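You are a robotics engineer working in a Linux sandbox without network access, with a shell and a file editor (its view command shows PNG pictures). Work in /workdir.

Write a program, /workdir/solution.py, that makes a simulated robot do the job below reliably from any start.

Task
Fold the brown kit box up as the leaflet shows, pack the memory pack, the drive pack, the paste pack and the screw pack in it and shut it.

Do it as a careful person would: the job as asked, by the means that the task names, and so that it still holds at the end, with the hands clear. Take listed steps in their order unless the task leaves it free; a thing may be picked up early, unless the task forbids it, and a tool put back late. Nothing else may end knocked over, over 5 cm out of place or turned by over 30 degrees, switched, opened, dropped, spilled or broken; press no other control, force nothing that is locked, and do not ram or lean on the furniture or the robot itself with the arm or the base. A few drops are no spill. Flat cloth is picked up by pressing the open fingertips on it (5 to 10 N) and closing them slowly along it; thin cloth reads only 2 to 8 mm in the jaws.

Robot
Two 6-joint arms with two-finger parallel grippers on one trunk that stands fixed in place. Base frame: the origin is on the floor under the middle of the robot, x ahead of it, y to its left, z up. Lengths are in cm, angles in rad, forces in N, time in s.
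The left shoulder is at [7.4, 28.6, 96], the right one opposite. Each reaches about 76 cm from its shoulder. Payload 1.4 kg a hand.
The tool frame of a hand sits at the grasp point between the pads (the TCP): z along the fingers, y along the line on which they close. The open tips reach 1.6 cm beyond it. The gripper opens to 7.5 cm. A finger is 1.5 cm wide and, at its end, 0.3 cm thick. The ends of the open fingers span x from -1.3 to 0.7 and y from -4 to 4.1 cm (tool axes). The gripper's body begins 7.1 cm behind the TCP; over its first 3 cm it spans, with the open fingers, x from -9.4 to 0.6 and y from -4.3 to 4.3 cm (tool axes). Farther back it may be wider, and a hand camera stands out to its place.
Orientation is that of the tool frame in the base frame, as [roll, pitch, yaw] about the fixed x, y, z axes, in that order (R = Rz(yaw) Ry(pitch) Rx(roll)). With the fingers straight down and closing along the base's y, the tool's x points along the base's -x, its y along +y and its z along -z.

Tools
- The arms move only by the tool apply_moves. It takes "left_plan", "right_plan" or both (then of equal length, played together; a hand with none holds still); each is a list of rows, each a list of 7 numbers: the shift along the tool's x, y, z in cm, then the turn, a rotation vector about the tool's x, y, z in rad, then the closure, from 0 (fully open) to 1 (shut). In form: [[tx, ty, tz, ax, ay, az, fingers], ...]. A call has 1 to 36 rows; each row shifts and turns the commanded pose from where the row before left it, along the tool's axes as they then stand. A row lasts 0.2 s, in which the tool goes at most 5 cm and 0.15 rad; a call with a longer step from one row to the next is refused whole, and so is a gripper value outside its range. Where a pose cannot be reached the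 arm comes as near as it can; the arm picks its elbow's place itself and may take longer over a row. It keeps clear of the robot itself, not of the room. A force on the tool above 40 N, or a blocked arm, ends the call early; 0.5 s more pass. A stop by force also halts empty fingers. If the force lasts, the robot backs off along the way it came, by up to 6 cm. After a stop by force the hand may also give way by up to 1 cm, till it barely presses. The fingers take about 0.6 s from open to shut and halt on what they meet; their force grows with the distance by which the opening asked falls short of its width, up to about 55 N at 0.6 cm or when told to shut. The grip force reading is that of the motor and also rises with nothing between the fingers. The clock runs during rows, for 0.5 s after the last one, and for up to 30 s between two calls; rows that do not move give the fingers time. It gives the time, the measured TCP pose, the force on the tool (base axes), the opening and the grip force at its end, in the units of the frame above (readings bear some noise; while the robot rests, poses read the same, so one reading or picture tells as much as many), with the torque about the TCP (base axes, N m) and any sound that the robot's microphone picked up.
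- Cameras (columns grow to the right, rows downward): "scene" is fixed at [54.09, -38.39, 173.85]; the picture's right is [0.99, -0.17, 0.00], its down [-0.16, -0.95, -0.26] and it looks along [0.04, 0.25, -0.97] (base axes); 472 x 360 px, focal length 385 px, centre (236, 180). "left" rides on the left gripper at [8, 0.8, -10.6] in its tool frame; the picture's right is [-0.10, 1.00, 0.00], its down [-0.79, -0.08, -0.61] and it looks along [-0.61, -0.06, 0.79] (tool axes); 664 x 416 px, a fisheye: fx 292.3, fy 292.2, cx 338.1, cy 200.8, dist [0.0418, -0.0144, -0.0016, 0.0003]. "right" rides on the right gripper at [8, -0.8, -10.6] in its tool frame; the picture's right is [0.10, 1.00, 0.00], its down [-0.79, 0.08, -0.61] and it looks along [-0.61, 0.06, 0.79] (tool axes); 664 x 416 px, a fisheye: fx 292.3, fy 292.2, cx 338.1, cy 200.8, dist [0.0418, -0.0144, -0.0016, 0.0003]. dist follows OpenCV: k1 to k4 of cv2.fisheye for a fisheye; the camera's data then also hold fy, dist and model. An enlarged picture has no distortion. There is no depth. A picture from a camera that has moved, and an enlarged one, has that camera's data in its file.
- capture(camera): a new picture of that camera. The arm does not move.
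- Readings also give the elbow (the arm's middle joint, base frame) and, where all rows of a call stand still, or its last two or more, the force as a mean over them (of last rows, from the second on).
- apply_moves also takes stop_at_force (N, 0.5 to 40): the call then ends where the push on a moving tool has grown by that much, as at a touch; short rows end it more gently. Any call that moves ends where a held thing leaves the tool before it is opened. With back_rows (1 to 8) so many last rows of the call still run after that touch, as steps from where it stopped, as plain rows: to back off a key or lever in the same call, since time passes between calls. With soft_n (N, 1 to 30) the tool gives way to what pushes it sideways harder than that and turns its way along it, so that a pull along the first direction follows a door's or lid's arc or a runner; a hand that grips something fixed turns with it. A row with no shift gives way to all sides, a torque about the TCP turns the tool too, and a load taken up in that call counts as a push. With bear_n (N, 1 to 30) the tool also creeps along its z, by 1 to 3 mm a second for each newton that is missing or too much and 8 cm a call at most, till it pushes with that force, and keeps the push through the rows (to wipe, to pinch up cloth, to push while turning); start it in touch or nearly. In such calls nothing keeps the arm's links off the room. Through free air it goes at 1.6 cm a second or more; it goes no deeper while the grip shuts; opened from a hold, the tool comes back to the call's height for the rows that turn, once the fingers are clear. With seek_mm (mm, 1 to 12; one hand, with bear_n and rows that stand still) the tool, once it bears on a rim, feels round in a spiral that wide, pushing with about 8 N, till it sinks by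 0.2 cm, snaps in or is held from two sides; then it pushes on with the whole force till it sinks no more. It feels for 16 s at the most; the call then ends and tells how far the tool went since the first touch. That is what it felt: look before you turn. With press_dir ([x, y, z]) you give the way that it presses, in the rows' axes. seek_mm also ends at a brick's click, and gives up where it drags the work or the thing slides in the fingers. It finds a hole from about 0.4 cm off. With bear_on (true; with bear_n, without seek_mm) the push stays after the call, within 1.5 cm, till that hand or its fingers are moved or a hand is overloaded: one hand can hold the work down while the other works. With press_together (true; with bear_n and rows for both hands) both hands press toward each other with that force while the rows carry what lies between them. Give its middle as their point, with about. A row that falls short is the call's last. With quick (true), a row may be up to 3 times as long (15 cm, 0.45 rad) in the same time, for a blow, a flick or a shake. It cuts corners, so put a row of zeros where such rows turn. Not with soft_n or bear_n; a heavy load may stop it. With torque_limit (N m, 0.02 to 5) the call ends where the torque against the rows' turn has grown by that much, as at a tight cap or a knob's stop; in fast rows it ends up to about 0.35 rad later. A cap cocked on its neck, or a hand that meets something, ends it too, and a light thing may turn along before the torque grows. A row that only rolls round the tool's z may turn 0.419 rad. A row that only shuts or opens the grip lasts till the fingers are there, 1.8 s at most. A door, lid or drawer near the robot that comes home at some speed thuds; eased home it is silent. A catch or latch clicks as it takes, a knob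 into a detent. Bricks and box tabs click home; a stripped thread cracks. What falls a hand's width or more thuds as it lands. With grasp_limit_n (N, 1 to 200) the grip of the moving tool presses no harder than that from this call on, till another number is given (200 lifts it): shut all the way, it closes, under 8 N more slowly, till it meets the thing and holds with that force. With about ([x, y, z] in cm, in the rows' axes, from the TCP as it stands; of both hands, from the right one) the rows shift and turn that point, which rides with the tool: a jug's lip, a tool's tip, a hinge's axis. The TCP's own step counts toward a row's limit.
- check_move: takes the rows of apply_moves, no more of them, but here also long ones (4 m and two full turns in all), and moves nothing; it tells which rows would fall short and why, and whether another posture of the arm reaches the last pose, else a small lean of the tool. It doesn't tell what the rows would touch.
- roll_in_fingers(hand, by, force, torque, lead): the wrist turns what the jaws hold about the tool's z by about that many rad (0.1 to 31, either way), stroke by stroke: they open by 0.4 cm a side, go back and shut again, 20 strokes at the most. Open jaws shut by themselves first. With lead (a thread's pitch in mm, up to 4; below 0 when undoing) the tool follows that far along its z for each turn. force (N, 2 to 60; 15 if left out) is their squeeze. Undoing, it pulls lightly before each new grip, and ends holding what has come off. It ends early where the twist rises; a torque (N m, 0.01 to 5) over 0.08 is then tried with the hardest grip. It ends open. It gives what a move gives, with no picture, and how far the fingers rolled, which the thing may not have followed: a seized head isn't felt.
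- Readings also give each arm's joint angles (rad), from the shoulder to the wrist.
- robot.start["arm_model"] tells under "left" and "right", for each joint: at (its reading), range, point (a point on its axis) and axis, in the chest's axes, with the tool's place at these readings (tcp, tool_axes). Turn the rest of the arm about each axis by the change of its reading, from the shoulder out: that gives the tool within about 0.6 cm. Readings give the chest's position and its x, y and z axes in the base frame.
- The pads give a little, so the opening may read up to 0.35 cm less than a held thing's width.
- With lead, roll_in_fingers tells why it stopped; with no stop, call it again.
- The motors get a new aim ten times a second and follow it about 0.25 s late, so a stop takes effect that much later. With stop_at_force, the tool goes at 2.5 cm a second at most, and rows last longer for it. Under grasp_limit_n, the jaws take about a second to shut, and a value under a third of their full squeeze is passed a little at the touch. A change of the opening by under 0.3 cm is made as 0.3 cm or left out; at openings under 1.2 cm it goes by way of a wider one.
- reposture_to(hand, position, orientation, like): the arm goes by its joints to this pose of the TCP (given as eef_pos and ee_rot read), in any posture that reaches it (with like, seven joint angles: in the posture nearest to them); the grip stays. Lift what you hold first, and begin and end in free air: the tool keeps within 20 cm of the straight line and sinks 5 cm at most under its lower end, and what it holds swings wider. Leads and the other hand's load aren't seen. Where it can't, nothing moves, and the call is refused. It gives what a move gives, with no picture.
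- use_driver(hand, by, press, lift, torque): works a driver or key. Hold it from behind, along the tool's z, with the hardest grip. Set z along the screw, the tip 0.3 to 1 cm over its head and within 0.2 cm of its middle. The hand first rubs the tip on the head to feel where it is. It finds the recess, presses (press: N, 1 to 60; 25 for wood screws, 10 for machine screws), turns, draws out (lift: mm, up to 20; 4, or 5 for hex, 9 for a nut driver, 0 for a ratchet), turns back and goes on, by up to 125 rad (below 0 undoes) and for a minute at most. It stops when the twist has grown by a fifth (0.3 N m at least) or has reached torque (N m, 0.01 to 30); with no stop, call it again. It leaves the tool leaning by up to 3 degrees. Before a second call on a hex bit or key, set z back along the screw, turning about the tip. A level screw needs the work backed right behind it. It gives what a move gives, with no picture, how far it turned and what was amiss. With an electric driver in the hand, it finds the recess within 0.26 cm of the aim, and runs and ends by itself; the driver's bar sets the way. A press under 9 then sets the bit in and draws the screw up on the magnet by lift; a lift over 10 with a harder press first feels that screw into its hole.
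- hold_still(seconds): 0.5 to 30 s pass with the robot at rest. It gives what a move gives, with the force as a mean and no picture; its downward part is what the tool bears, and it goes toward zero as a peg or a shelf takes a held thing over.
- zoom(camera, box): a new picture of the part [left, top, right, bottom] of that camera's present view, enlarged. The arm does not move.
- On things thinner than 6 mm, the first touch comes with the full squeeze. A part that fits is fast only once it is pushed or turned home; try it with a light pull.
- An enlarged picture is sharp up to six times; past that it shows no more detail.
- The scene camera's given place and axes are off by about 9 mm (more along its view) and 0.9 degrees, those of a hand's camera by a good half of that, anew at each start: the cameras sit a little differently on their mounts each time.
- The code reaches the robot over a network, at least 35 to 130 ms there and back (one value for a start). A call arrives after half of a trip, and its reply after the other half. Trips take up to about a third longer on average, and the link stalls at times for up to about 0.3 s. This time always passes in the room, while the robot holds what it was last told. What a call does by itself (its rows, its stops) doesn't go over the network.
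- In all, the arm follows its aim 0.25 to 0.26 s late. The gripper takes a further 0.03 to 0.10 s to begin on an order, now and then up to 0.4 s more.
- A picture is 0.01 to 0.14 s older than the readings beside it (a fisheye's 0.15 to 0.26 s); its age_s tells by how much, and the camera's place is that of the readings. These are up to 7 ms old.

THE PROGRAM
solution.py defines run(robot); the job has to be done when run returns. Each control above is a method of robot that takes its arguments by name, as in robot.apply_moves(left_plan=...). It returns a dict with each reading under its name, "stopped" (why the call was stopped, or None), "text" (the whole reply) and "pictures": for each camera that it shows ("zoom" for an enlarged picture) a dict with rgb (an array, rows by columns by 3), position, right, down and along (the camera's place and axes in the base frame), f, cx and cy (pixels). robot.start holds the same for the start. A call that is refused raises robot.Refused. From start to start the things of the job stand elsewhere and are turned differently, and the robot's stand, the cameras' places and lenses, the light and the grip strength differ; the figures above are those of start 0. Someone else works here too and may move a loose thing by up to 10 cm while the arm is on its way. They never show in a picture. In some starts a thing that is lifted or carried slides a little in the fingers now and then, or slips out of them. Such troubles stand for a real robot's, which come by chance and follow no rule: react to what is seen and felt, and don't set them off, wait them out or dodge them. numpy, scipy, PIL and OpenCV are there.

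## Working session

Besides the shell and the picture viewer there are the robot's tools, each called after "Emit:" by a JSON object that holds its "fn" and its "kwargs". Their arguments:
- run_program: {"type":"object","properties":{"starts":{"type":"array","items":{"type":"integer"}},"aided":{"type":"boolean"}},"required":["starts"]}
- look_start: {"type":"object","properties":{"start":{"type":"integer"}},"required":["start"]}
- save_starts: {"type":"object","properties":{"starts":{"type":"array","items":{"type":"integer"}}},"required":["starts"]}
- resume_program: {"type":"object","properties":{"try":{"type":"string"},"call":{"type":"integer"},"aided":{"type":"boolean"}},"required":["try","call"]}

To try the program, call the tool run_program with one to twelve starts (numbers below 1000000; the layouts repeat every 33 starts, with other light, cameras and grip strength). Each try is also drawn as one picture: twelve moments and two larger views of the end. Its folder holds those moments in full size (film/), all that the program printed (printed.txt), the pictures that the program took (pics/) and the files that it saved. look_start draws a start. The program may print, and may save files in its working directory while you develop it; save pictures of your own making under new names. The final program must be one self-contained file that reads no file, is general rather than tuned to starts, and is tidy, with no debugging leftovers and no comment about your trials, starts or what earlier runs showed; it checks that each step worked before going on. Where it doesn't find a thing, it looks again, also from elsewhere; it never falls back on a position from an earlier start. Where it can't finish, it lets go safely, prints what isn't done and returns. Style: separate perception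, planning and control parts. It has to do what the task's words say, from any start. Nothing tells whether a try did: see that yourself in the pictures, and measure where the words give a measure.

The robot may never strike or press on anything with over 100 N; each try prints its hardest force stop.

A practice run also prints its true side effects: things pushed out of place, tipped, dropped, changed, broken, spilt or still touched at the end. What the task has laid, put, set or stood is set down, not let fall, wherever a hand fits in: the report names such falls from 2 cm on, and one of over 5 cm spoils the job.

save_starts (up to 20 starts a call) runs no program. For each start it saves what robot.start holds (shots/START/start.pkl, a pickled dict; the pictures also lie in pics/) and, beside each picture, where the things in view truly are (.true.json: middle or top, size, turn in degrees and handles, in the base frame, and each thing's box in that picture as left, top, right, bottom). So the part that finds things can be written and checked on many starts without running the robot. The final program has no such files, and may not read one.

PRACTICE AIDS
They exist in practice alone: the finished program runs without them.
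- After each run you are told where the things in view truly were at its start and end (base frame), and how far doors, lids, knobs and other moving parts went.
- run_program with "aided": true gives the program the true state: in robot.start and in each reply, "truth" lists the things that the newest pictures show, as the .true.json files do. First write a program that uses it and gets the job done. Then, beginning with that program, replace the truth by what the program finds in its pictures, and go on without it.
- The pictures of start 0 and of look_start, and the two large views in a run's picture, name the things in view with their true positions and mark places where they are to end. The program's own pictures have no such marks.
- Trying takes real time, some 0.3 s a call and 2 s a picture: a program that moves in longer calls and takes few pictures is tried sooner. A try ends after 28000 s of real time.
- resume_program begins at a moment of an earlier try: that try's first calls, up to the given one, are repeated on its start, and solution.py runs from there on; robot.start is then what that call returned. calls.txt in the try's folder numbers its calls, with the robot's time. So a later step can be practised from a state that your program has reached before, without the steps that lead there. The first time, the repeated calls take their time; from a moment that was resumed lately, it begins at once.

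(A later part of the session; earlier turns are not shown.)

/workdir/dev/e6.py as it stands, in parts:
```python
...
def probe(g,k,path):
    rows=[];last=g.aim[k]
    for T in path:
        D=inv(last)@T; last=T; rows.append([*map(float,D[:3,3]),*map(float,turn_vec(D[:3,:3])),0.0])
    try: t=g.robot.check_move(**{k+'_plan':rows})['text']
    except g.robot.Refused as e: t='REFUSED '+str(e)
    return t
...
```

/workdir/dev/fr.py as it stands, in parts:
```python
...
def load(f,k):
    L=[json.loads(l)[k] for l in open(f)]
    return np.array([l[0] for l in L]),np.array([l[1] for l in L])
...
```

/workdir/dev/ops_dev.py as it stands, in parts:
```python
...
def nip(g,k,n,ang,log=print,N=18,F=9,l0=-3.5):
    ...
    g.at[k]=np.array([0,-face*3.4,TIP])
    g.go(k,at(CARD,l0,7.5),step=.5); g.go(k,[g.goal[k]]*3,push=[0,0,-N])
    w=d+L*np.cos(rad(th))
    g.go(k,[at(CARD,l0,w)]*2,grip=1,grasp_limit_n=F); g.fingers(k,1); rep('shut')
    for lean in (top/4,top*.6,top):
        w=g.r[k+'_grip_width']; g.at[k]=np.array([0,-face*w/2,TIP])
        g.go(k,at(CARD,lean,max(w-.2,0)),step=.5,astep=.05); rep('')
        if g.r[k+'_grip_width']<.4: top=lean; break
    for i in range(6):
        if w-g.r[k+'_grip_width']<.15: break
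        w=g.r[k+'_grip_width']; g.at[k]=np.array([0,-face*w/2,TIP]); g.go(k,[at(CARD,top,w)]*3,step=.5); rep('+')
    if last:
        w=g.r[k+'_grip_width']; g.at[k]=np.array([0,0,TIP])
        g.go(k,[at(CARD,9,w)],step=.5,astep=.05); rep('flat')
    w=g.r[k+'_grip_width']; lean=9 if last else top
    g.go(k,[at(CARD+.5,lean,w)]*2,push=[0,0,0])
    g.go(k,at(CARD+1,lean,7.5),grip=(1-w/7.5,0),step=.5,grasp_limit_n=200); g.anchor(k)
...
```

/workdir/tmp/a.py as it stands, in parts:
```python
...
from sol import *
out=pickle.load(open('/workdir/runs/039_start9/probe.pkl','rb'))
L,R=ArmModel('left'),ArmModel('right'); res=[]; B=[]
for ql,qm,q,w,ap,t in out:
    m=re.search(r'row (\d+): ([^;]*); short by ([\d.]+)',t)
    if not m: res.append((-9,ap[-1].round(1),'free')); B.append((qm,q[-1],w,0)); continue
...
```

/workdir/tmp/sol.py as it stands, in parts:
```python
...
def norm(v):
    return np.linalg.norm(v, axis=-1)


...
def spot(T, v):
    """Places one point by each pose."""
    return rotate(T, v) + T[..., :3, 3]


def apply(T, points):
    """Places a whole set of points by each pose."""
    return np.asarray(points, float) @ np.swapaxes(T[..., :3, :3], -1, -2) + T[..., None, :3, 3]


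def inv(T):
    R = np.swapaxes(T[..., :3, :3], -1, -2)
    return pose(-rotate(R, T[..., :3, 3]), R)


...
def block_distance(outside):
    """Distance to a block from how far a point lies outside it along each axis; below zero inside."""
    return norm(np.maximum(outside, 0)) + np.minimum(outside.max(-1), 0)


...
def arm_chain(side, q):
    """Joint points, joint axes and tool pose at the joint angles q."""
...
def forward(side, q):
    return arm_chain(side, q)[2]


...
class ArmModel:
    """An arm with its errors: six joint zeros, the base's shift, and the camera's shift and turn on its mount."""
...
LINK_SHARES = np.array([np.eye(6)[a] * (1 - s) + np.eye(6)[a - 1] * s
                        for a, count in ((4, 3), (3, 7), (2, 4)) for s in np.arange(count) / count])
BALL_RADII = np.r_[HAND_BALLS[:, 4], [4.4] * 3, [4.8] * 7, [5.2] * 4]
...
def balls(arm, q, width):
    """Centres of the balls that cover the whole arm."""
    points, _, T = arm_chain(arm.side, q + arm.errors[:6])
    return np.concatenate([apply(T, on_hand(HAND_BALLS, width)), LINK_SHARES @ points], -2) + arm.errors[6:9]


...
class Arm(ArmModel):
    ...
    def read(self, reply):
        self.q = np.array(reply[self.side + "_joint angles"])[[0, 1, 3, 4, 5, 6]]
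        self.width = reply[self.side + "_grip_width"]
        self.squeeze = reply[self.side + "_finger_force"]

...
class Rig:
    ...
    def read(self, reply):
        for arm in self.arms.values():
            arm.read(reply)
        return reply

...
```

```bash
cd /workdir; cat > tmp/b.py <<'E'
import sys,pickle; sys.path.insert(0,'/workdir/tmp')
from sol import *
from scipy.optimize import least_squares
np.set_printoptions(precision=1,suppress=True,linewidth=160)
B=pickle.load(open('tmp/bound.pkl','rb'))
B.append((np.array([ 0.4,0.92,1.4,0.84,1.56,-0.18]),np.array([0.81,0.83,1.24,1.26,1.76,1.35]),7.5,0))
ql,qr,w,hit=[np.array(x) for x in zip(*B)]
Pl,_,Tl=arm_chain('left',ql); Pr,_,Tr=arm_chain('right',qr)
S=np.linspace(0,1,7)[:,None]
def model(p,P,T,w):
    C=[];R=[]
    for c in p[:-2].reshape(-1,7)[1:]:
        C.append(apply(T,c[:3]+S*(c[3:6]-c[:3])));R+= [c[6]]*7
    c=p[:7]
    for f in(-1,1):
        pts=(c[:3]+S*(c[3:6]-c[:3]))*[1,f,1]+w[:,None,None]/2*[0,f,0]
        C.append(np.einsum('nij,nkj->nki',T[:,:3,:3],pts)+T[:,None,:3,3]);R+=[c[6]]*7
    C.append(P[:,4:5]+S*(P[:,3:4]-P[:,4:5]));R+=[p[-2]]*7
    C.append(P[:,3:4]+S*(P[:,2:3]-P[:,3:4]));R+=[p[-1]]*7
    return np.concatenate(C,1),np.array(R)
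def dist(p):
    a,r=model(p,Pl,Tl,0*w); b,_=model(p,Pr,Tr,w)
    D=np.sqrt(np.maximum((a*a).sum(-1)[:,:,None]+(b*b).sum(-1)[:,None]-2*a@b.transpose(0,2,1),1e-6))-r[:,None]-r
    return D.min((1,2))
def res(p):
    d=dist(p); return np.r_[np.where(hit,d,np.minimum(d,0)),0.02*(p-p0)]
rnd=np.random.default_rng(0); best=[]
for k in range(8):
    p0=np.r_[0,0.3,0,-5,1,-5,2, -4.4,-3,-7,-4.4,3,-7,4, -4.4,0,-8,-4.4,0,-17,3.5, -8,-3,-7,-8,3,-7,2, 4,4.5].astype(float)
    p0[:-2]+=rnd.normal(0,1.2,len(p0)-2)*(k>0)
    r=least_squares(res,p0,max_nfev=25,loss='soft_l1',f_scale=.5); d=dist(r.x); best.append((r.cost,r.x,d))
best.sort(key=lambda b:b[0])
for c,x,d in best[:3]: print(round(c,1),'max',d[hit==1].max().round(1),'sd',d[hit==1].std().round(2),'last',d[-1].round(1)); print(x[:-2].reshape(-1,7),x[-2:])
E
OPENBLAS_NUM_THREADS=1 timeout 500 python3 tmp/b.py
```

```text
18.8 max 3.4 sd 0.72 last -0.8
[[  9.8   7.    3.8 -13.4   1.5   2.5   0.7]
 [ 11.4  -1.4 -10.9  -4.2   0.9  -7.7  -2.6]
 [ -4.4   0.6 -14.8  -5.7   0.4 -18.1   6.1]
 [ -9.1  -5.2 -13.6  -7.    4.3 -13.6  -0. ]] [4.7 6.9]
20.3 max 2.6 sd 0.76 last 1.9
[[  2.7   1.5   0.9  -6.    1.8  -4.1   0.1]
 [ -3.5  -5.3 -10.5 -10.6   2.2  -0.1   0.5]
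 [  8.3  -1.3  -3.9  -6.8   0.6 -10.    0.7]
 [ -7.9  -5.3 -11.3  -7.    6.8  -8.8   0.6]] [6.4 4.5]
22.4 max 3.1 sd 0.79 last 1.0
[[  9.8   2.5  -5.3 -10.6  -6.3   2.   -1. ]
 [ -6.6   2.8 -18.   -7.2  -1.6 -16.8   4.1]
 [ -5.4   0.9  -6.9  -5.8  -3.  -12.2   3. ]
 [-10.7  -3.4 -13.9 -11.7   1.7 -16.3  -1.3]] [6.4 4.5]
```

```bash
cd /workdir; cat > tmp/c.py <<'E'
import sys,pickle; sys.path.insert(0,'/workdir/tmp')
from sol import *
from scipy.optimize import least_squares
np.set_printoptions(precision=1,suppress=True,linewidth=160)
B=pickle.load(open('tmp/bound.pkl','rb'))
ql,qr,w,hit=[np.array(x) for x in zip(*B)]
L,R=ArmModel('left'),ArmModel('right')
bl=balls(L,ql,0*w); br=balls(R,qr,w); D=norm(bl[:,:,None]-br[:,None])-BALL_RADII[:,None]-BALL_RADII
d=D.min((1,2)); Tl=forward('left',ql); Tr=forward('right',qr)
Pl=arm_chain('left',ql)[0];Pr=arm_chain('right',qr)[0]
for k in np.argsort(-d*hit)[:16]:
    i,j=np.unravel_index(D[k].argmin(),D[k].shape)
    print(d[k].round(1),i,j,'w',w[k],'R in L',spot(inv(Tl[k]),br[k,j]),'L in R',spot(inv(Tr[k]),bl[k,i]),'links',D[k,28:,28:].min().round(1),'wr',norm(Pl[k,4]-Pr[k,4]).round(1),'pp',norm(Pl[k,3]-Pr[k,3]).round(1),'q5',ql[k,4].round(1),qr[k,4].round(1))
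print('free min links',np.sort(D[hit==0][:,28:,28:].min((1,2)))[:20])
print('hit min links',np.sort(D[hit==1][:,28:,28:].min((1,2)))[:60])
E
OPENBLAS_NUM_THREADS=1 timeout 500 python3 tmp/c.py
```

```text
5.3 14 11 w 0.0 R in L [ -8.6  11.3 -11.1] L in R [-10.3   6.6   1.6] links 9.8 wr 20.2 pp 20.5 q5 1.5 1.1
4.9 12 28 w 7.5 R in L [-15.1 -11.5  -9.4] L in R [ -1.4  10.8 -14.3] links 7.1 wr 17.3 pp 17.7 q5 1.5 1.5
4.5 14 29 w 7.5 R in L [-10.4  13.3 -10. ] L in R [-15.7   2.3 -17.7] links 5.5 wr 17.2 pp 17.7 q5 1.5 1.3
3.8 14 14 w 0.0 R in L [-8.3  9.7 -2.7] L in R [ -9.4   9.6 -11.6] links 5.4 wr 15.6 pp 15.5 q5 1.5 1.6
3.6 14 20 w 7.5 R in L [-10.9   9.2  -3.3] L in R [  1.1   9.6 -10.9] links 5.0 wr 15.3 pp 15.2 q5 1.5 1.6
3.2 28 14 w 0.0 R in L [ -1.9  -9.  -13.5] L in R [-11.9  11.3 -10.2] links 5.4 wr 15.0 pp 16.2 q5 1.7 1.9
3.1 14 26 w 0.0 R in L [-8.4 10.6 -6.4] L in R [-12.9   4.2 -14. ] links 6.2 wr 15.0 pp 18.0 q5 1.5 1.8
3.1 14 11 w 7.5 R in L [-6.6  9.  -3.4] L in R [-5.7 10.8 -9.2] links 4.5 wr 14.8 pp 14.8 q5 1.5 1.6
3.1 12 28 w 0.0 R in L [ -6.8 -12.1  -9.9] L in R [-13.8  -1.6 -15. ] links 4.9 wr 14.1 pp 16.6 q5 1.7 2.1
2.7 15 11 w 0.0 R in L [ -4.3  -8.1 -11.5] L in R [-9.3  1.5  1. ] links 8.7 wr 17.5 pp 20.6 q5 1.8 1.2
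2.7 27 29 w 0.0 R in L [ 9.1 -9.4 -9.4] L in R [-14.2  -0.4 -15.7] links 8.8 wr 18.4 pp 19.6 q5 1.5 1.3
2.3 15 26 w 7.5 R in L [-2.9 -9.6 -6.3] L in R [-13.8  -4.1 -10.5] links 4.5 wr 13.6 pp 14.7 q5 1.7 1.6
2.3 2 9 w 7.5 R in L [-3.7 -6.5 -0.6] L in R [ 3.6  9.  -7.2] links 5.2 wr 14.0 pp 17.0 q5 1.8 1.8
2.0 12 28 w 7.5 R in L [-11.4 -10.8  -7. ] L in R [ -8.4   7.4 -14.9] links 5.7 wr 16.1 pp 18.0 q5 1.8 1.6
1.7 5 9 w 7.5 R in L [-12.5  -0.   -2.8] L in R [ 1.2  8.9 -8.3] links 3.5 wr 13.4 pp 13.1 q5 1.5 1.6
1.7 14 28 w 7.5 R in L [-13.6   9.   -7.2] L in R [  1.    6.3 -16.5] links 6.0 wr 15.9 pp 18.2 q5 1.5 1.8
free min links [3.9 4.  4.1 4.2 4.4 4.5 4.8 4.9 5.  5.  5.1 5.2 5.2 5.2 5.2 5.3 5.3 5.4 5.4 5.4]
hit min links [2.6 2.7 2.8 2.9 3.1 3.4 3.4 3.4 3.5 3.5 3.6 3.6 3.6 3.7 3.7 3.7 3.7 3.7 3.8 3.8 3.8 3.9 4.  4.  4.  4.  4.1 4.1 4.1 4.1 4.1 4.2 4.2 4.2 4.2 4.3 4.3 4.3 4.3
 4.4 4.4 4.4 4.5 4.5 4.5 4.5 4.5 4.5 4.5 4.5 4.5 4.6 4.6 4.6 4.6 4.6 4.6 4.7 4.7 4.7]
```

```bash
cd /workdir; cat > tmp/c.py <<'E'
import sys,pickle; sys.path.insert(0,'/workdir/tmp')
from sol import *
from scipy.optimize import least_squares
np.set_printoptions(precision=1,suppress=True,linewidth=160)
B=pickle.load(open('tmp/bound.pkl','rb'))
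B.append((np.array([ 0.4,0.92,1.4,0.84,1.56,-0.18]),np.array([0.81,0.83,1.24,1.26,1.76,1.35]),7.5,0))
ql,qr,w,hit=[np.array(x) for x in zip(*B)]
Pl,_,Tl=arm_chain('left',ql); Pr,_,Tr=arm_chain('right',qr)
def model(p,P,T,w):
    c=p[:-5].reshape(-1,4); C=[];R=[]
    for f in(-1,1):
        pts=c[:,:3]*[1,f,1]+ (w[:,None,None]/2*np.outer(np.arange(len(c))<2,[0,f,0]))
        C.append(np.einsum('nij,nkj->nki',T[:,:3,:3],pts)+T[:,None,:3,3]);R+=list(c[:,3])
    C.append(apply(T,[[8.5,0,-11.7]]));R+=[p[-5]]
    C.append(LINK_SHARES[[0,1,3,4,5,6,8]]@P);R+=[p[-4],p[-3],p[-2],p[-1],p[-1],p[-1],p[-1]]
    return np.concatenate(C,1),np.array(R)
def dist(p):
    a,r=model(p,Pl,Tl,0*w); b,_=model(p,Pr,Tr,w)
    return (np.sqrt(np.maximum((a*a).sum(-1)[:,:,None]+(b*b).sum(-1)[:,None]-2*a@b.transpose(0,2,1),1e-6))-r[:,None]-r).min((1,2))
def res(p):
    d=dist(p); return np.r_[np.where(hit,np.where(d>0,2*d,d),np.minimum(d,0)),0.15*(p-p0)]
rnd=np.random.default_rng(0); best=[]
for k in range(14):
    p0=np.r_[-0.3,0.3,0,1.5, -2.5,0.5,-3,2.5, -8,4.5,-7,3, -1,4,-7,3, -4.4,1,-12,4, 2,0,-12,1.5, 2.6,5,5,6,5.5].astype(float)
    r=least_squares(res,p0+rnd.normal(0,1,len(p0))*(k>0),max_nfev=30); d=dist(r.x); best.append((r.cost,r.x,d))
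best.sort(key=lambda b:b[0])
for c,x,d in best[:2]: print(round(c,1),'max',np.sort(d[hit==1])[-4:].round(1),'sd',d[hit==1].std().round(2),'last',d[-1].round(1)); print(x[:-5].reshape(-1,4),x[-5:])
E
OPENBLAS_NUM_THREADS=1 timeout 500 python3 tmp/c.py
```

```text
53.7 max [0.9 1.  1.1 1.3] sd 0.59 last -1.5
[[  7.2   2.4  -0.2   1.7]
 [ -7.6  -2.9  -5.5   1.4]
 [ -8.6   6.1 -11.4   1.3]
 [ -2.5   6.  -11.8   0.9]
 [ -1.   -4.2 -19.1   1.9]
 [  1.3   0.  -10.7   0.4]] [1.  4.8 4.7 6.9 7.7]
58.4 max [0.9 1.  1.1 1.3] sd 0.63 last 0.4
[[ -5.   -3.8   8.2   1.5]
 [ -0.3  -2.   -0.6   1.2]
 [ -7.7   6.6  -7.2   1.3]
 [ -1.2   5.4  -5.8   1.1]
 [-10.1   3.6 -14.4   1.7]
 [  1.1  -4.  -10.4  -0.3]] [0.7 4.5 5.5 7.2 5.5]
```

```bash
cd /workdir; cat > tmp/c.py <<'E'
import sys,pickle; sys.path.insert(0,'/workdir/tmp')
from sol import *
from scipy.optimize import least_squares
np.set_printoptions(precision=1,suppress=True,linewidth=160)
B=pickle.load(open('tmp/bound.pkl','rb'))
B.append((np.array([ 0.4,0.92,1.4,0.84,1.56,-0.18]),np.array([0.81,0.83,1.24,1.26,1.76,1.35]),7.5,0))
ql,qr,w,hit=[np.array(x) for x in zip(*B)]
Pl,_,Tl=arm_chain('left',ql); Pr,_,Tr=arm_chain('right',qr)
# one box per hand + link balls
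g=np.array([p for p in itertools.product(np.linspace(0,1,6),repeat=3) if sum(x in(0,1) for x in p)>=2])
def dist(p):
    bs=[(np.array([p[0],-p[2],p[3]]),np.array([p[1],p[2],p[4]])),(np.array([p[5],-p[7],p[4]]),np.array([p[6],p[7],p[8]]))]
    def pts(T,P): return np.concatenate([apply(T,lo+g*(hi-lo)) for lo,hi in bs]+[LINK_SHARES[[0,1,3,4,5,6]]@P],1)
    r=np.r_[np.zeros(2*len(g)),p[9],p[9],p[10],p[11],p[11],p[11]]
    A,Bp=pts(Tl,Pl),pts(Tr,Pr); d=[]
    for T,X in((Tl,Bp),(Tr,A)):
        x=apply(inv(T),X)
        for lo,hi in bs: d.append((block_distance(np.maximum(lo-x,x-hi))-r).min(1)-p[12])
    d.append((norm(A[:,-6:,None]-Bp[:,None,-6:])-r[-6:,None]-r[-6:]).min((1,2))-p[12])
    return np.min(d,0)
def res(p):
    d=dist(p); return np.r_[np.where(hit,np.where(d>0,1.5*d,d),np.minimum(d,0)),0.05*(p-p0)]
rnd=np.random.default_rng(0); best=[]
for k in range(10):
    p0=np.array([-9.4,.6,6,-12,-5,-4,.5,4,1.6,4.5,5.5,5,1.])
    r=least_squares(res,p0+rnd.normal(0,1.5,len(p0))*(k>0),max_nfev=30); d=dist(r.x); best.append((r.cost,r.x,d))
best.sort(key=lambda b:b[0])
for c,x,d in best[:3]: print(round(c,1),'max',np.sort(d[hit==1])[-4:].round(1),'sd',d[hit==1].std().round(2),'last',d[-1].round(1),x)
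E
OPENBLAS_NUM_THREADS=1 timeout 500 python3 tmp/c.py
```

```text
2.9 max [0.3 0.4 0.4 0.4] sd 0.15 last 1.2 [-15.1   6.5  10.5 -13.   -6.4  -6.9   2.5   6.7   0.    1.3   2.4   4.7  -3.1]
6.8 max [0.5 0.5 0.7 0.7] sd 0.23 last 0.5 [-14.8   3.7  12.2 -17.7  -9.6  -4.3   3.7   7.9   4.9   1.8   3.2   3.8  -3.8]
9.3 max [0.7 0.7 0.8 1.1] sd 0.29 last 1.6 [-10.7   4.3  10.2 -10.   -3.2  -8.2   9.1   4.8   3.5   4.1   8.2   5.   -3.2]
```

```bash
cd /workdir; python3 - <<'E'
s=open('tmp/c.py').read()
s=s.replace("-p[12]","").replace("np.array([-9.4,.6,6,-12,-5,-4,.5,4,1.6,4.5,5.5,5,1.])","np.array([-12,3.4,7.4,-11,-7,-3.8,0,3.6,0,3,4.5,5.5])").replace("rnd.normal(0,1.5","rnd.normal(0,1.2")
open('tmp/c.py','w').write(s)
E
OPENBLAS_NUM_THREADS=1 timeout 500 python3 tmp/c.py
```

```text
2.8 max [0.4 0.4 0.4 0.5] sd 0.15 last 3.3 [-15.3   4.4  12.9  -9.8  -9.5  -6.5  -1.1   0.5  -0.8   0.1   1.6   4.5]
5.3 max [0.4 0.6 0.8 1. ] sd 0.2 last 1.0 [-14.9   3.   12.4  -9.4  -9.   -2.8  -2.3   4.2  -1.    0.2   1.9   5. ]
5.4 max [0.5 0.5 0.5 0.5] sd 0.21 last 0.7 [-13.4   3.8  12.4 -11.  -10.5  -3.4  -2.9   4.2  -0.2   0.3   1.1   4.2]
```

```bash
cd /workdir; python3 - <<'E'
import sys,pickle,re,numpy as np
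out=pickle.load(open('/workdir/runs/039_start9/probe.pkl','rb')); B=[]
for ql,qm,q,w,ap,t in out:
    m=re.search(r'row (\d+): ([^;]*); short by ([\d.]+)',t)
    if not m: B.append((qm,q[-1],w,0)); continue
    i=int(m[1])-1; s=min(1,float(m[3])); qq=q[i]+s*(q[i-1]-q[i]); B.append((qm,qq,w,1)); B.append((qm,qq+3*(q[i-1]-q[i]),w,2))
pickle.dump(B,open('tmp/bound.pkl','wb'))
s=open('tmp/c.py').read()
s=s.replace("np.where(hit,np.where(d>0,1.5*d,d),np.minimum(d,0))","np.where(hit==1,np.where(d>0,1.5*d,d),np.minimum(d-hit*0.8,0))").replace("range(10)","range(6)").replace("[-12,3.4,7.4,-11,-7,-3.8,0,3.6,0,3,4.5,5.5]","[-10,1,7,-12,-5,-3.8,1,4,1.6,5,6,6]")
open('tmp/c.py','w').write(s)
E
OPENBLAS_NUM_THREADS=1 timeout 500 python3 tmp/c.py
```

```text
86.1 max [2.2 2.2 2.7 3.7] sd 0.82 last -0.0 [ -9.8  -1.1   6.5 -10.9 -10.6  -9.9   5.9   0.4  -3.2   5.3   7.2   5.9]
96.9 max [2.1 2.4 2.6 3.8] sd 0.86 last -1.3 [-10.5  -0.2   5.7 -10.1  -9.3   3.9   4.4   1.4   7.1   5.5   5.6   8.8]
101.1 max [2.1 2.3 2.5 3.6] sd 0.91 last -0.0 [-10.2  -0.4   5.6  -8.9  -8.5   5.3   4.7   2.   -2.1   5.7   7.3   5.8]
```

```bash
cd /workdir
cat dev/old_strokes.py
```

```text
# ======================================================================== planning: strokes on the box

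Stroke = namedtuple("Stroke", "cost parts")
Stroke.__doc__ = "One way to do a step: named lists of stops in the box frame, in their order."
Plan = namedtuple("Plan", "cost side parts hold")

CREASE_MOMENT = 0.85
LENGTH = {"side": 4.78, "wing": 3.89, "flap": 3.9, "front": 10.15}
SPAN = {"side": 11.7, "wing": 10.0, "flap": 16.4, "front": 18.3}
PLACES = {"side": (0, -2, 2, -4, 4), "wing": (0,), "flap": (0, -3, 3, -5.5, 5.5), "front": (0, -1.8, 1.8)}
TILTS = (0, -10, 10, -20, 20, -30, 30)
FINGER_EDGES = np.array([[x, s * np.interp(z, BLADE_Z, BLADE_THICK), z] for z in np.arange(TIP, -2.5, -0.2)
                         for x in (0.45, np.interp(z, BLADE_Z, BLADE_BACK)) for s in (-1, 1)])


def kind(name):
    return name.rstrip("LR")


def overfold(rest):
    """How far a crease has to be bent to spring back to this angle."""
    return float(np.interp(rest, [0, 7, 25, 46, 92, 99], [10, 25, 53, 83, 163, 180]))


def astride(frame, face, tilt):
    """Makes stops for jaws that close along the frame's x; they lean in toward -x, and tilt along its y."""
    def stop(x, z, lean=0.0, push=(0, 0), width=OPEN, finger=1, out=0.0):
        R = ry(-rad(lean)) @ rx(rad(tilt)) @ np.array([[0, face, 0], [face, 0, 0], [0, 0, -1.0]])
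        at = [-0.4 * np.sign(R[2, 0]) * (tilt != 0), finger * face * (width / 2 + out), TIP]
        return placed(frame, touch(R, at, [x, 0, z], width, [push[0], 0, push[1]]))

    return stop


def jaw_frames(name, places):
    for along, face, tilt in itertools.product(places, (1, -1), TILTS):
        yield abs(along) * 0.05 + (tilt / 30) ** 2, astride(crease(name) @ pose([0, along, 0]), face, tilt)


def fold_strokes(name, rest, goal):
    """A pad takes the flap's edge along by friction, then comes again under the edge and sweeps it over."""
    L = LENGTH[kind(name)]
    moment = CREASE_MOMENT * SPAN[kind(name)]
    need = moment / L
    hard = max(6.5, 2.2 * need)
    radius = max(0.7 * L, L - 2)
    for cost, stop in jaw_frames(name, PLACES[kind(name)]):
        def hover(z):
            return float(np.clip(np.degrees((z - CARD - 0.3) / OPEN), -4.5, 12 if L > OPEN else 90))

        def arc(angle, below, lean, force):
            a = rad(angle)
            push = -force * np.cos(a) - need * np.sin(a), need * np.cos(a) - force * np.sin(a)
            return stop(L * np.cos(a), L * np.sin(a) - below, lean, push)

        parts, start = {}, rest
        if rest < 3.5:
            top = 22 if L > OPEN else 30
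            parts["near"] = [stop(L + 1, 1.3, -4.5), stop(L + 0.9, 0.3, -4.5), stop(L + 0.9, 0, -4.5, (0, -4))]
            parts["load"] = [stop(L - 0.3, 0, -4.5, (-hard, -3))]
            parts["prise"] = [stop(L, 0, -4.5, (-hard, 0)), arc(1, 0, -4.5, hard)] + [
                arc(a, 0, hover(L * np.sin(rad(a))), hard) for a in np.linspace(top / 3, top, 3)]
            parts["slip"] = [arc(top, 0, hover(L * np.sin(rad(top))), 0), stop(L + 1, L * np.sin(rad(top)) - 0.3, 0)]
            start = 7
        x, high = L * np.cos(rad(start)), L * np.sin(rad(start))
        low = max(0, high - 1.3)
        lean = min(0, hover(low))
        parts["behind"] = [stop(x + 1, high + 1.3, lean), stop(x + 0.9, low + 0.3, lean),
                           stop(x + 0.9, low, lean, (0, -3 * (low == 0)))]
        parts["lift"] = [stop(x - 0.2, low, lean, (-np.interp(start, [10, 40], [hard, need]), -2 * (low == 0)))] + [
            arc(a, high - low, min(0, hover(L * np.sin(rad(a)) - high + low)), np.interp(a, [15, 60], [hard - 1, 1.5]))
            for a in (15, 25, 40, 55) if a > start + 3]
        over = np.linspace(max(75, start + 10), goal, max(2, int((goal - 55) / 20)))
        parts["over"] = [stop(radius * np.cos(a) + CARD / 2 * np.sin(a), CARD / 2 * (1 - np.cos(a)) + radius * np.sin(a),
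                              -2 * (a > 2.5), moment / radius * np.array([-np.sin(a), min(0, np.cos(a))]))
                         for a in rad(over)]
        if goal > 120:
            parts["away"] = [stop(-0.6 * radius, radius), stop(0.9, radius + 0.6), stop(1.5, L + 1.5)]
        else:
            parts["away"] = [stop(0.45 * L, 0.7 * L), stop(0.8 * L + 0.5, 0.7 * L), stop(0.8 * L + 0.5, 0.85 * L + 1.5)]
        yield Stroke(cost, parts)


def ear_strokes(name, angles, goal):
    """The shut fingers swing an ear round its upright crease."""
    F = frames({**angles, name: 0})[PANELS[name].parent] @ crease(name)
    down = F[:3, 1] * -np.sign(F[2, 1])
    rest = angles[name]
    for pitch, bearing, yaw in [(90, 0, y) for y in range(0, 360, 20)] + list(
            itertools.product((75, 60), range(0, 360, 45), range(0, 360, 45))):
        R = pointing(pitch, bearing, yaw)
        edges = (FINGER_EDGES - [0, 0, TIP]) @ R.T
        sunk = FINGER_EDGES[edges @ down > -1.7]

        def stop(angle, off=0.0, force=0.0, lift=0.0):
            swung = F @ pose(R=ry(-rad(angle)))
            ahead = swung[:3, 2]
            at = sunk[np.argmax(sunk @ R.T @ ahead)]
            place = spot(swung, [3.3, 0, -CARD / 2 - off]) - down * (0.4 + lift - (R @ (at - [0, 0, TIP])) @ down)
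            return touch(R, at, place, 0, force * ahead)

        sweep = np.linspace(rest, goal, int((goal - rest) / 22) + 2)
        back = np.linspace(goal, max(80, rest), 4)
        yield Stroke(((90 - pitch) / 30) ** 2, {
            "near": [stop(rest, 0.9, lift=3), stop(rest, 0.9)],
            "over": [stop(a, force=1.1) for a in sweep],
            "away": [stop(a) for a in back[1:]] + [stop(back[-1], 0.5), stop(back[-1], 0.5, lift=3)]})


def tuck_strokes(angles):
    """One finger pushes the inner wall up, over and down, while the other comes to back the front wall."""
    r0 = rad(angles["front"])
    bent = rad(angles["top"] + angles["inner"])
    for cost, stop in jaw_frames("front", (0, -1, 1)):
        def push(front, over, off=0.0, force=0.0, width=6.0, lean=-15):
            a = front + over
            x, z = 5.0 * np.cos(front) + 3.4 * np.cos(a), 0.14 + 5.0 * np.sin(front) + 3.4 * np.sin(a)
            off += 0.14 + 0.3 * np.sin(over / 2)
            return stop(x + off * np.sin(a), z - off * np.cos(a), lean, force * np.array([-np.sin(a), np.cos(a)]),
                        width, -1, 0.25)

        def squeeze(x, z, lean, force):
            return stop(x, z, lean, force, (0.1 - x) / np.cos(rad(lean)), -1)

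        edge = 5 * np.cos(r0) + 5.5 * np.cos(r0 + bent), 5 * np.sin(r0) + 5.5 * np.sin(r0 + bent)
        first = stop(edge[0] + 1.3, edge[1] - 1.8, -15, width=6.0, finger=-1, out=0.25)
        up = rad(90)
        yield Stroke(cost, {
            "near": [shifted(first, 3.5 * UP), first],
            "over": [push(a, bent, force=2) for a in rad(np.array([70, 90])) if a > r0 + 0.2]
            + [push(up, a, force=4) for a in rad(np.array([25, 50, 70])) if a > bent]
            + [squeeze(-4.1, 5.2, -15, (0, -4))],
            "down": [squeeze(-3.9, 4.2, -12, (0, -4)), squeeze(-3.2, 3.1, -6, (0, -3)), squeeze(-2.2, 2.3, 0, (0, -1.5)),
                     squeeze(-1.3, 1.9, 0, (0, 0))],
            "away": [stop(-0.4, 1.9, width=3.0, finger=0), stop(-0.4, 6.5, width=3.0, finger=0)]})


def raise_strokes(angles):
    """A pad on the standing flap takes the lid and the back wall up."""
    for cost, stop in jaw_frames("back", (0, -3, 3, -5.5, 5.5)):
        def arc(angle, off=0.0, force=0.0):
            corner = spot(inv(crease("back")) @ frames({**angles, "back": angle})["flap"], [0, 22.24 + 0.7, -0.14 - off])
            a = rad(angle)
            push = -force * np.cos(a) - force / 4 * np.sin(a), force / 4 * np.cos(a) - force * np.sin(a)
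            return stop(corner[0], corner[2], -3, push)

        rest = angles["back"]
        yield Stroke(cost, {
            "near": [shifted(arc(rest, 1), 4.5 * UP), arc(rest, 1)],
            "over": [arc(rest, 0, 4)] + [arc(a, 0, 4) for a in np.linspace(rest, 88, 7)[1:]],
            "away": [arc(a, 0, 2.5) for a in (75, 60, 48)] + [arc(46, 1.5), shifted(arc(46, 1.5), 4 * UP)]})


def shut_strokes(angles):
    """A finger behind the lid pushes it up and over, and down onto the box."""
    for cost, stop in jaw_frames("back", (0, -3, 3, -5.5, 5.5)):
        def behind(back, lid, r=8.5, off=0.0, force=0.0, width=OPEN):
            p = spot(inv(crease("back")) @ frames({"back": back, "lid": lid})["lid"], [0, 10.95 + r, -0.14 - off])
            a = rad(back + lid)
            return stop(p[0], p[2], 0, force * np.array([-np.sin(a), min(0, np.cos(a))]), width)

        rest, bent = angles["back"], angles["lid"]
        edge = behind(rest, bent, 11.4)
        first = shifted(edge, [0, 1.2, -2.0])
        yield Stroke(cost, {
            "near": [shifted(first, 4 * UP), first],
            "over": [behind(a, bent, force=1.3) for a in (75, 90) if a > rest + 15]
            + [behind(90, a, force=1.8) for a in (15, 30, 45) if a > bent + 5],
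            "down": [behind(back, lid, force=2) for back, lid in ((86, 62), (82, 75), (80, 83), (82, 88), (88, 90))],
            "home": [behind(90, 90, force=8)],
            "away": [behind(90, 90, off=0.5), behind(90, 90, off=5)]})


HOLD_SPOTS = {"floor": list(itertools.product((-6, -4, -2, 0, 2, 4, 6), (-4, -2, 0, 2, 4))),
              "lid": list(itertools.product((-6, -4, -2, 0, 2, 4, 6), (13, 15, 17, 19)))}
HOLD_TURNS = [(90, 0, roll) for roll in range(-90, 91, 30)] + list(
    itertools.product((75, 62, 50), (0, -30, 30, -60, 60), (0, -50, 50, -90, 90))) + [(40, 0, -90), (40, 0, 90)]


def fingertip(R):
    """The corner of the shut fingers' end that comes down first."""
    return np.array([0.4, 0.25, TIP]) * [-np.tanh(8 * R[2, 0]), -np.tanh(8 * R[2, 1]), 1]


class Step:
    """A step's strokes, with the places where the other hand could hold the blank down meanwhile."""

    def __init__(self, room, strokes, moving, swing, held="floor"):
        self.room = room
        still = standing(room.angles, skip=moving)
        self.strokes, keys = [], []
        for stroke in sorted(strokes, key=lambda s: s.cost):
            ways = stacked([way for part in stroke.parts.values() for way in part])
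            lowest = apply(ways.pose, on_hand(HAND_CORNERS, ways.width))[..., 2].min()
            if lowest > 0.3 and card_margin(ways, still).min() > 0.25:
                self.strokes.append(stroke)
                keys.append(ways)
        self.ways = stacked(keys) if keys else None
        self.card = np.vstack([standing({**room.angles, **change}) for change in [{}, *swing]])
        self.held = held
        self.holds = np.array([[*at, CARD] for at in HOLD_SPOTS.get(held, [])])

    def presses(self, ways):
        """How hard each hold has to press to keep the blank from sliding, turning or tipping."""
        points, forces = spot(ways.pose, ways.at), ways.force
        twist = np.cross(points - self.holds[:, None], forces)[..., 2]
        need = (np.hypot(norm(forces[:, :2]), twist / 10) / 0.75 + np.maximum(forces[:, 2], 0)).max(1)
        outline = PANELS[self.held].outline
        for axis, sign in itertools.product((0, 1), (1, -1)):
            edge = (sign * outline[:, axis]).min()
            tipping = (forces[:, 2] * (sign * points[:, axis] - edge) - sign * forces[:, axis] * points[:, 2]).max()
            need = np.maximum(need, 1.8 * tipping / (sign * self.holds[:, axis] - edge))
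        return np.maximum(need, 7)

    def plan(self, rig, box, tries=4):
        """The best way to do the step with the box at this pose, or None."""
        if self.ways is None:
            return None
        ways, options = placed(box, self.ways), []
        for side in SIDES:
            q, stretch = inverse(side, ways.pose)
            rough = np.flatnonzero(np.minimum(joint_slack(q) + 0.05, stretch).min(1) > 0)
            if len(rough):
                least = slack(rig[side], picked(ways, rough)).min(1)
                options += [(self.strokes[i].cost + 6 * max(0, 0.25 - s), side, i) for i, s in zip(rough, least) if s > 0.07]
        for cost, side, i in sorted(options):
            arm, own = rig[side], picked(ways, i)
            if self.room.margin(arm, arm.joints_for(own.pose), own.width).min() < 0.6:
                continue
            hold = None
            if self.held:
                hold = self.plan_hold(rig[OTHER[side]], box, stop_balls(arm, own), self.presses(picked(self.ways, i)))
            if hold or not self.held:
                parts = {name: [placed(box, way) for way in part] for name, part in self.strokes[i].parts.items()}
                return Plan(cost + (hold[0] if hold else 0), side, parts, hold and hold[1])
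            tries -= 1
            if not tries:
                break
        return None

    def plan_hold(self, arm, box, rival, presses):
        places = apply(box, self.holds)
        toward = places - arm_base(arm.side)
        turns = np.array([pointing(*angles) for angles in HOLD_TURNS])
        R = (rz(np.arctan2(toward[:, 1], toward[:, 0]))[:, None] @ turns).reshape(-1, 3, 3)
        which, at = np.repeat(np.arange(len(places)), len(turns)), np.tile([fingertip(T) for T in turns], (len(places), 1))
        force = -UP * presses[:, None]
        ways = Way(pose(places[which] - rotate(R, at), R), np.zeros(len(R)), force[which], at)
        q, stretch = inverse(arm.side, ways.pose)
        cost = presses[which] / 10 + 1 + R[:, 2, 2] + 4 * np.maximum(0, 0.3 - joint_slack(q))
        order = [i for i in np.argsort(cost) if stretch[i] > 0.3 and joint_slack(q[i]) > 0.05 and presses[which[i]] < 22]
        card, rival = apply(box, self.card), rival.reshape(-1, len(BALL_RADII), 3)
        for batch in np.array_split(np.array(order, int), len(order) // 60 + 1):
            for coarse in (rival[::8], rival):
                if len(batch):
                    batch = batch[apart(balls(arm, q[batch] - arm.errors[:6], np.zeros(len(batch))), coarse) > 1]
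            if len(batch):
                batch = batch[slack(arm, picked(ways, batch)) > 0.07]
            for i in batch:
                way = picked(ways, i)
                if (card_margin(way, card) > 0.8 and apart(stop_balls(arm, way), rival).min() > 1
                        and self.room.margin(arm, arm.joints_for(way.pose), 0.0) > 1):
                    return cost[i], [shifted(unloaded(way), -2 * unit(way.force)), unloaded(way), way]
        return None


def fold_step(room, name, goal):
    strokes = fold_strokes(name, room.angles[name], goal)
    return Step(room, strokes, family(name), [{name: a} for a in np.linspace(20, goal, 4)], PANELS[name].parent)


def ear_step(room, name, goal):
    return Step(room, ear_strokes(name, room.angles, goal), [name], [{name: a} for a in (45, 90, 130, goal)])


def tuck_step(room):
    swing = [{"front": 90, "top": a / 2, "inner": a / 2} for a in (0, 45, 90, 135)]
    return Step(room, tuck_strokes(room.angles), family("front"), swing)


def raise_step(room):
    return Step(room, raise_strokes(room.angles), family("back"), [{"back": a} for a in (45, 90)])


def shut_step(room):
    return Step(room, shut_strokes(room.angles), family("back"), [{"back": 90, "lid": a} for a in (0, 45, 70, 90)], None)
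```

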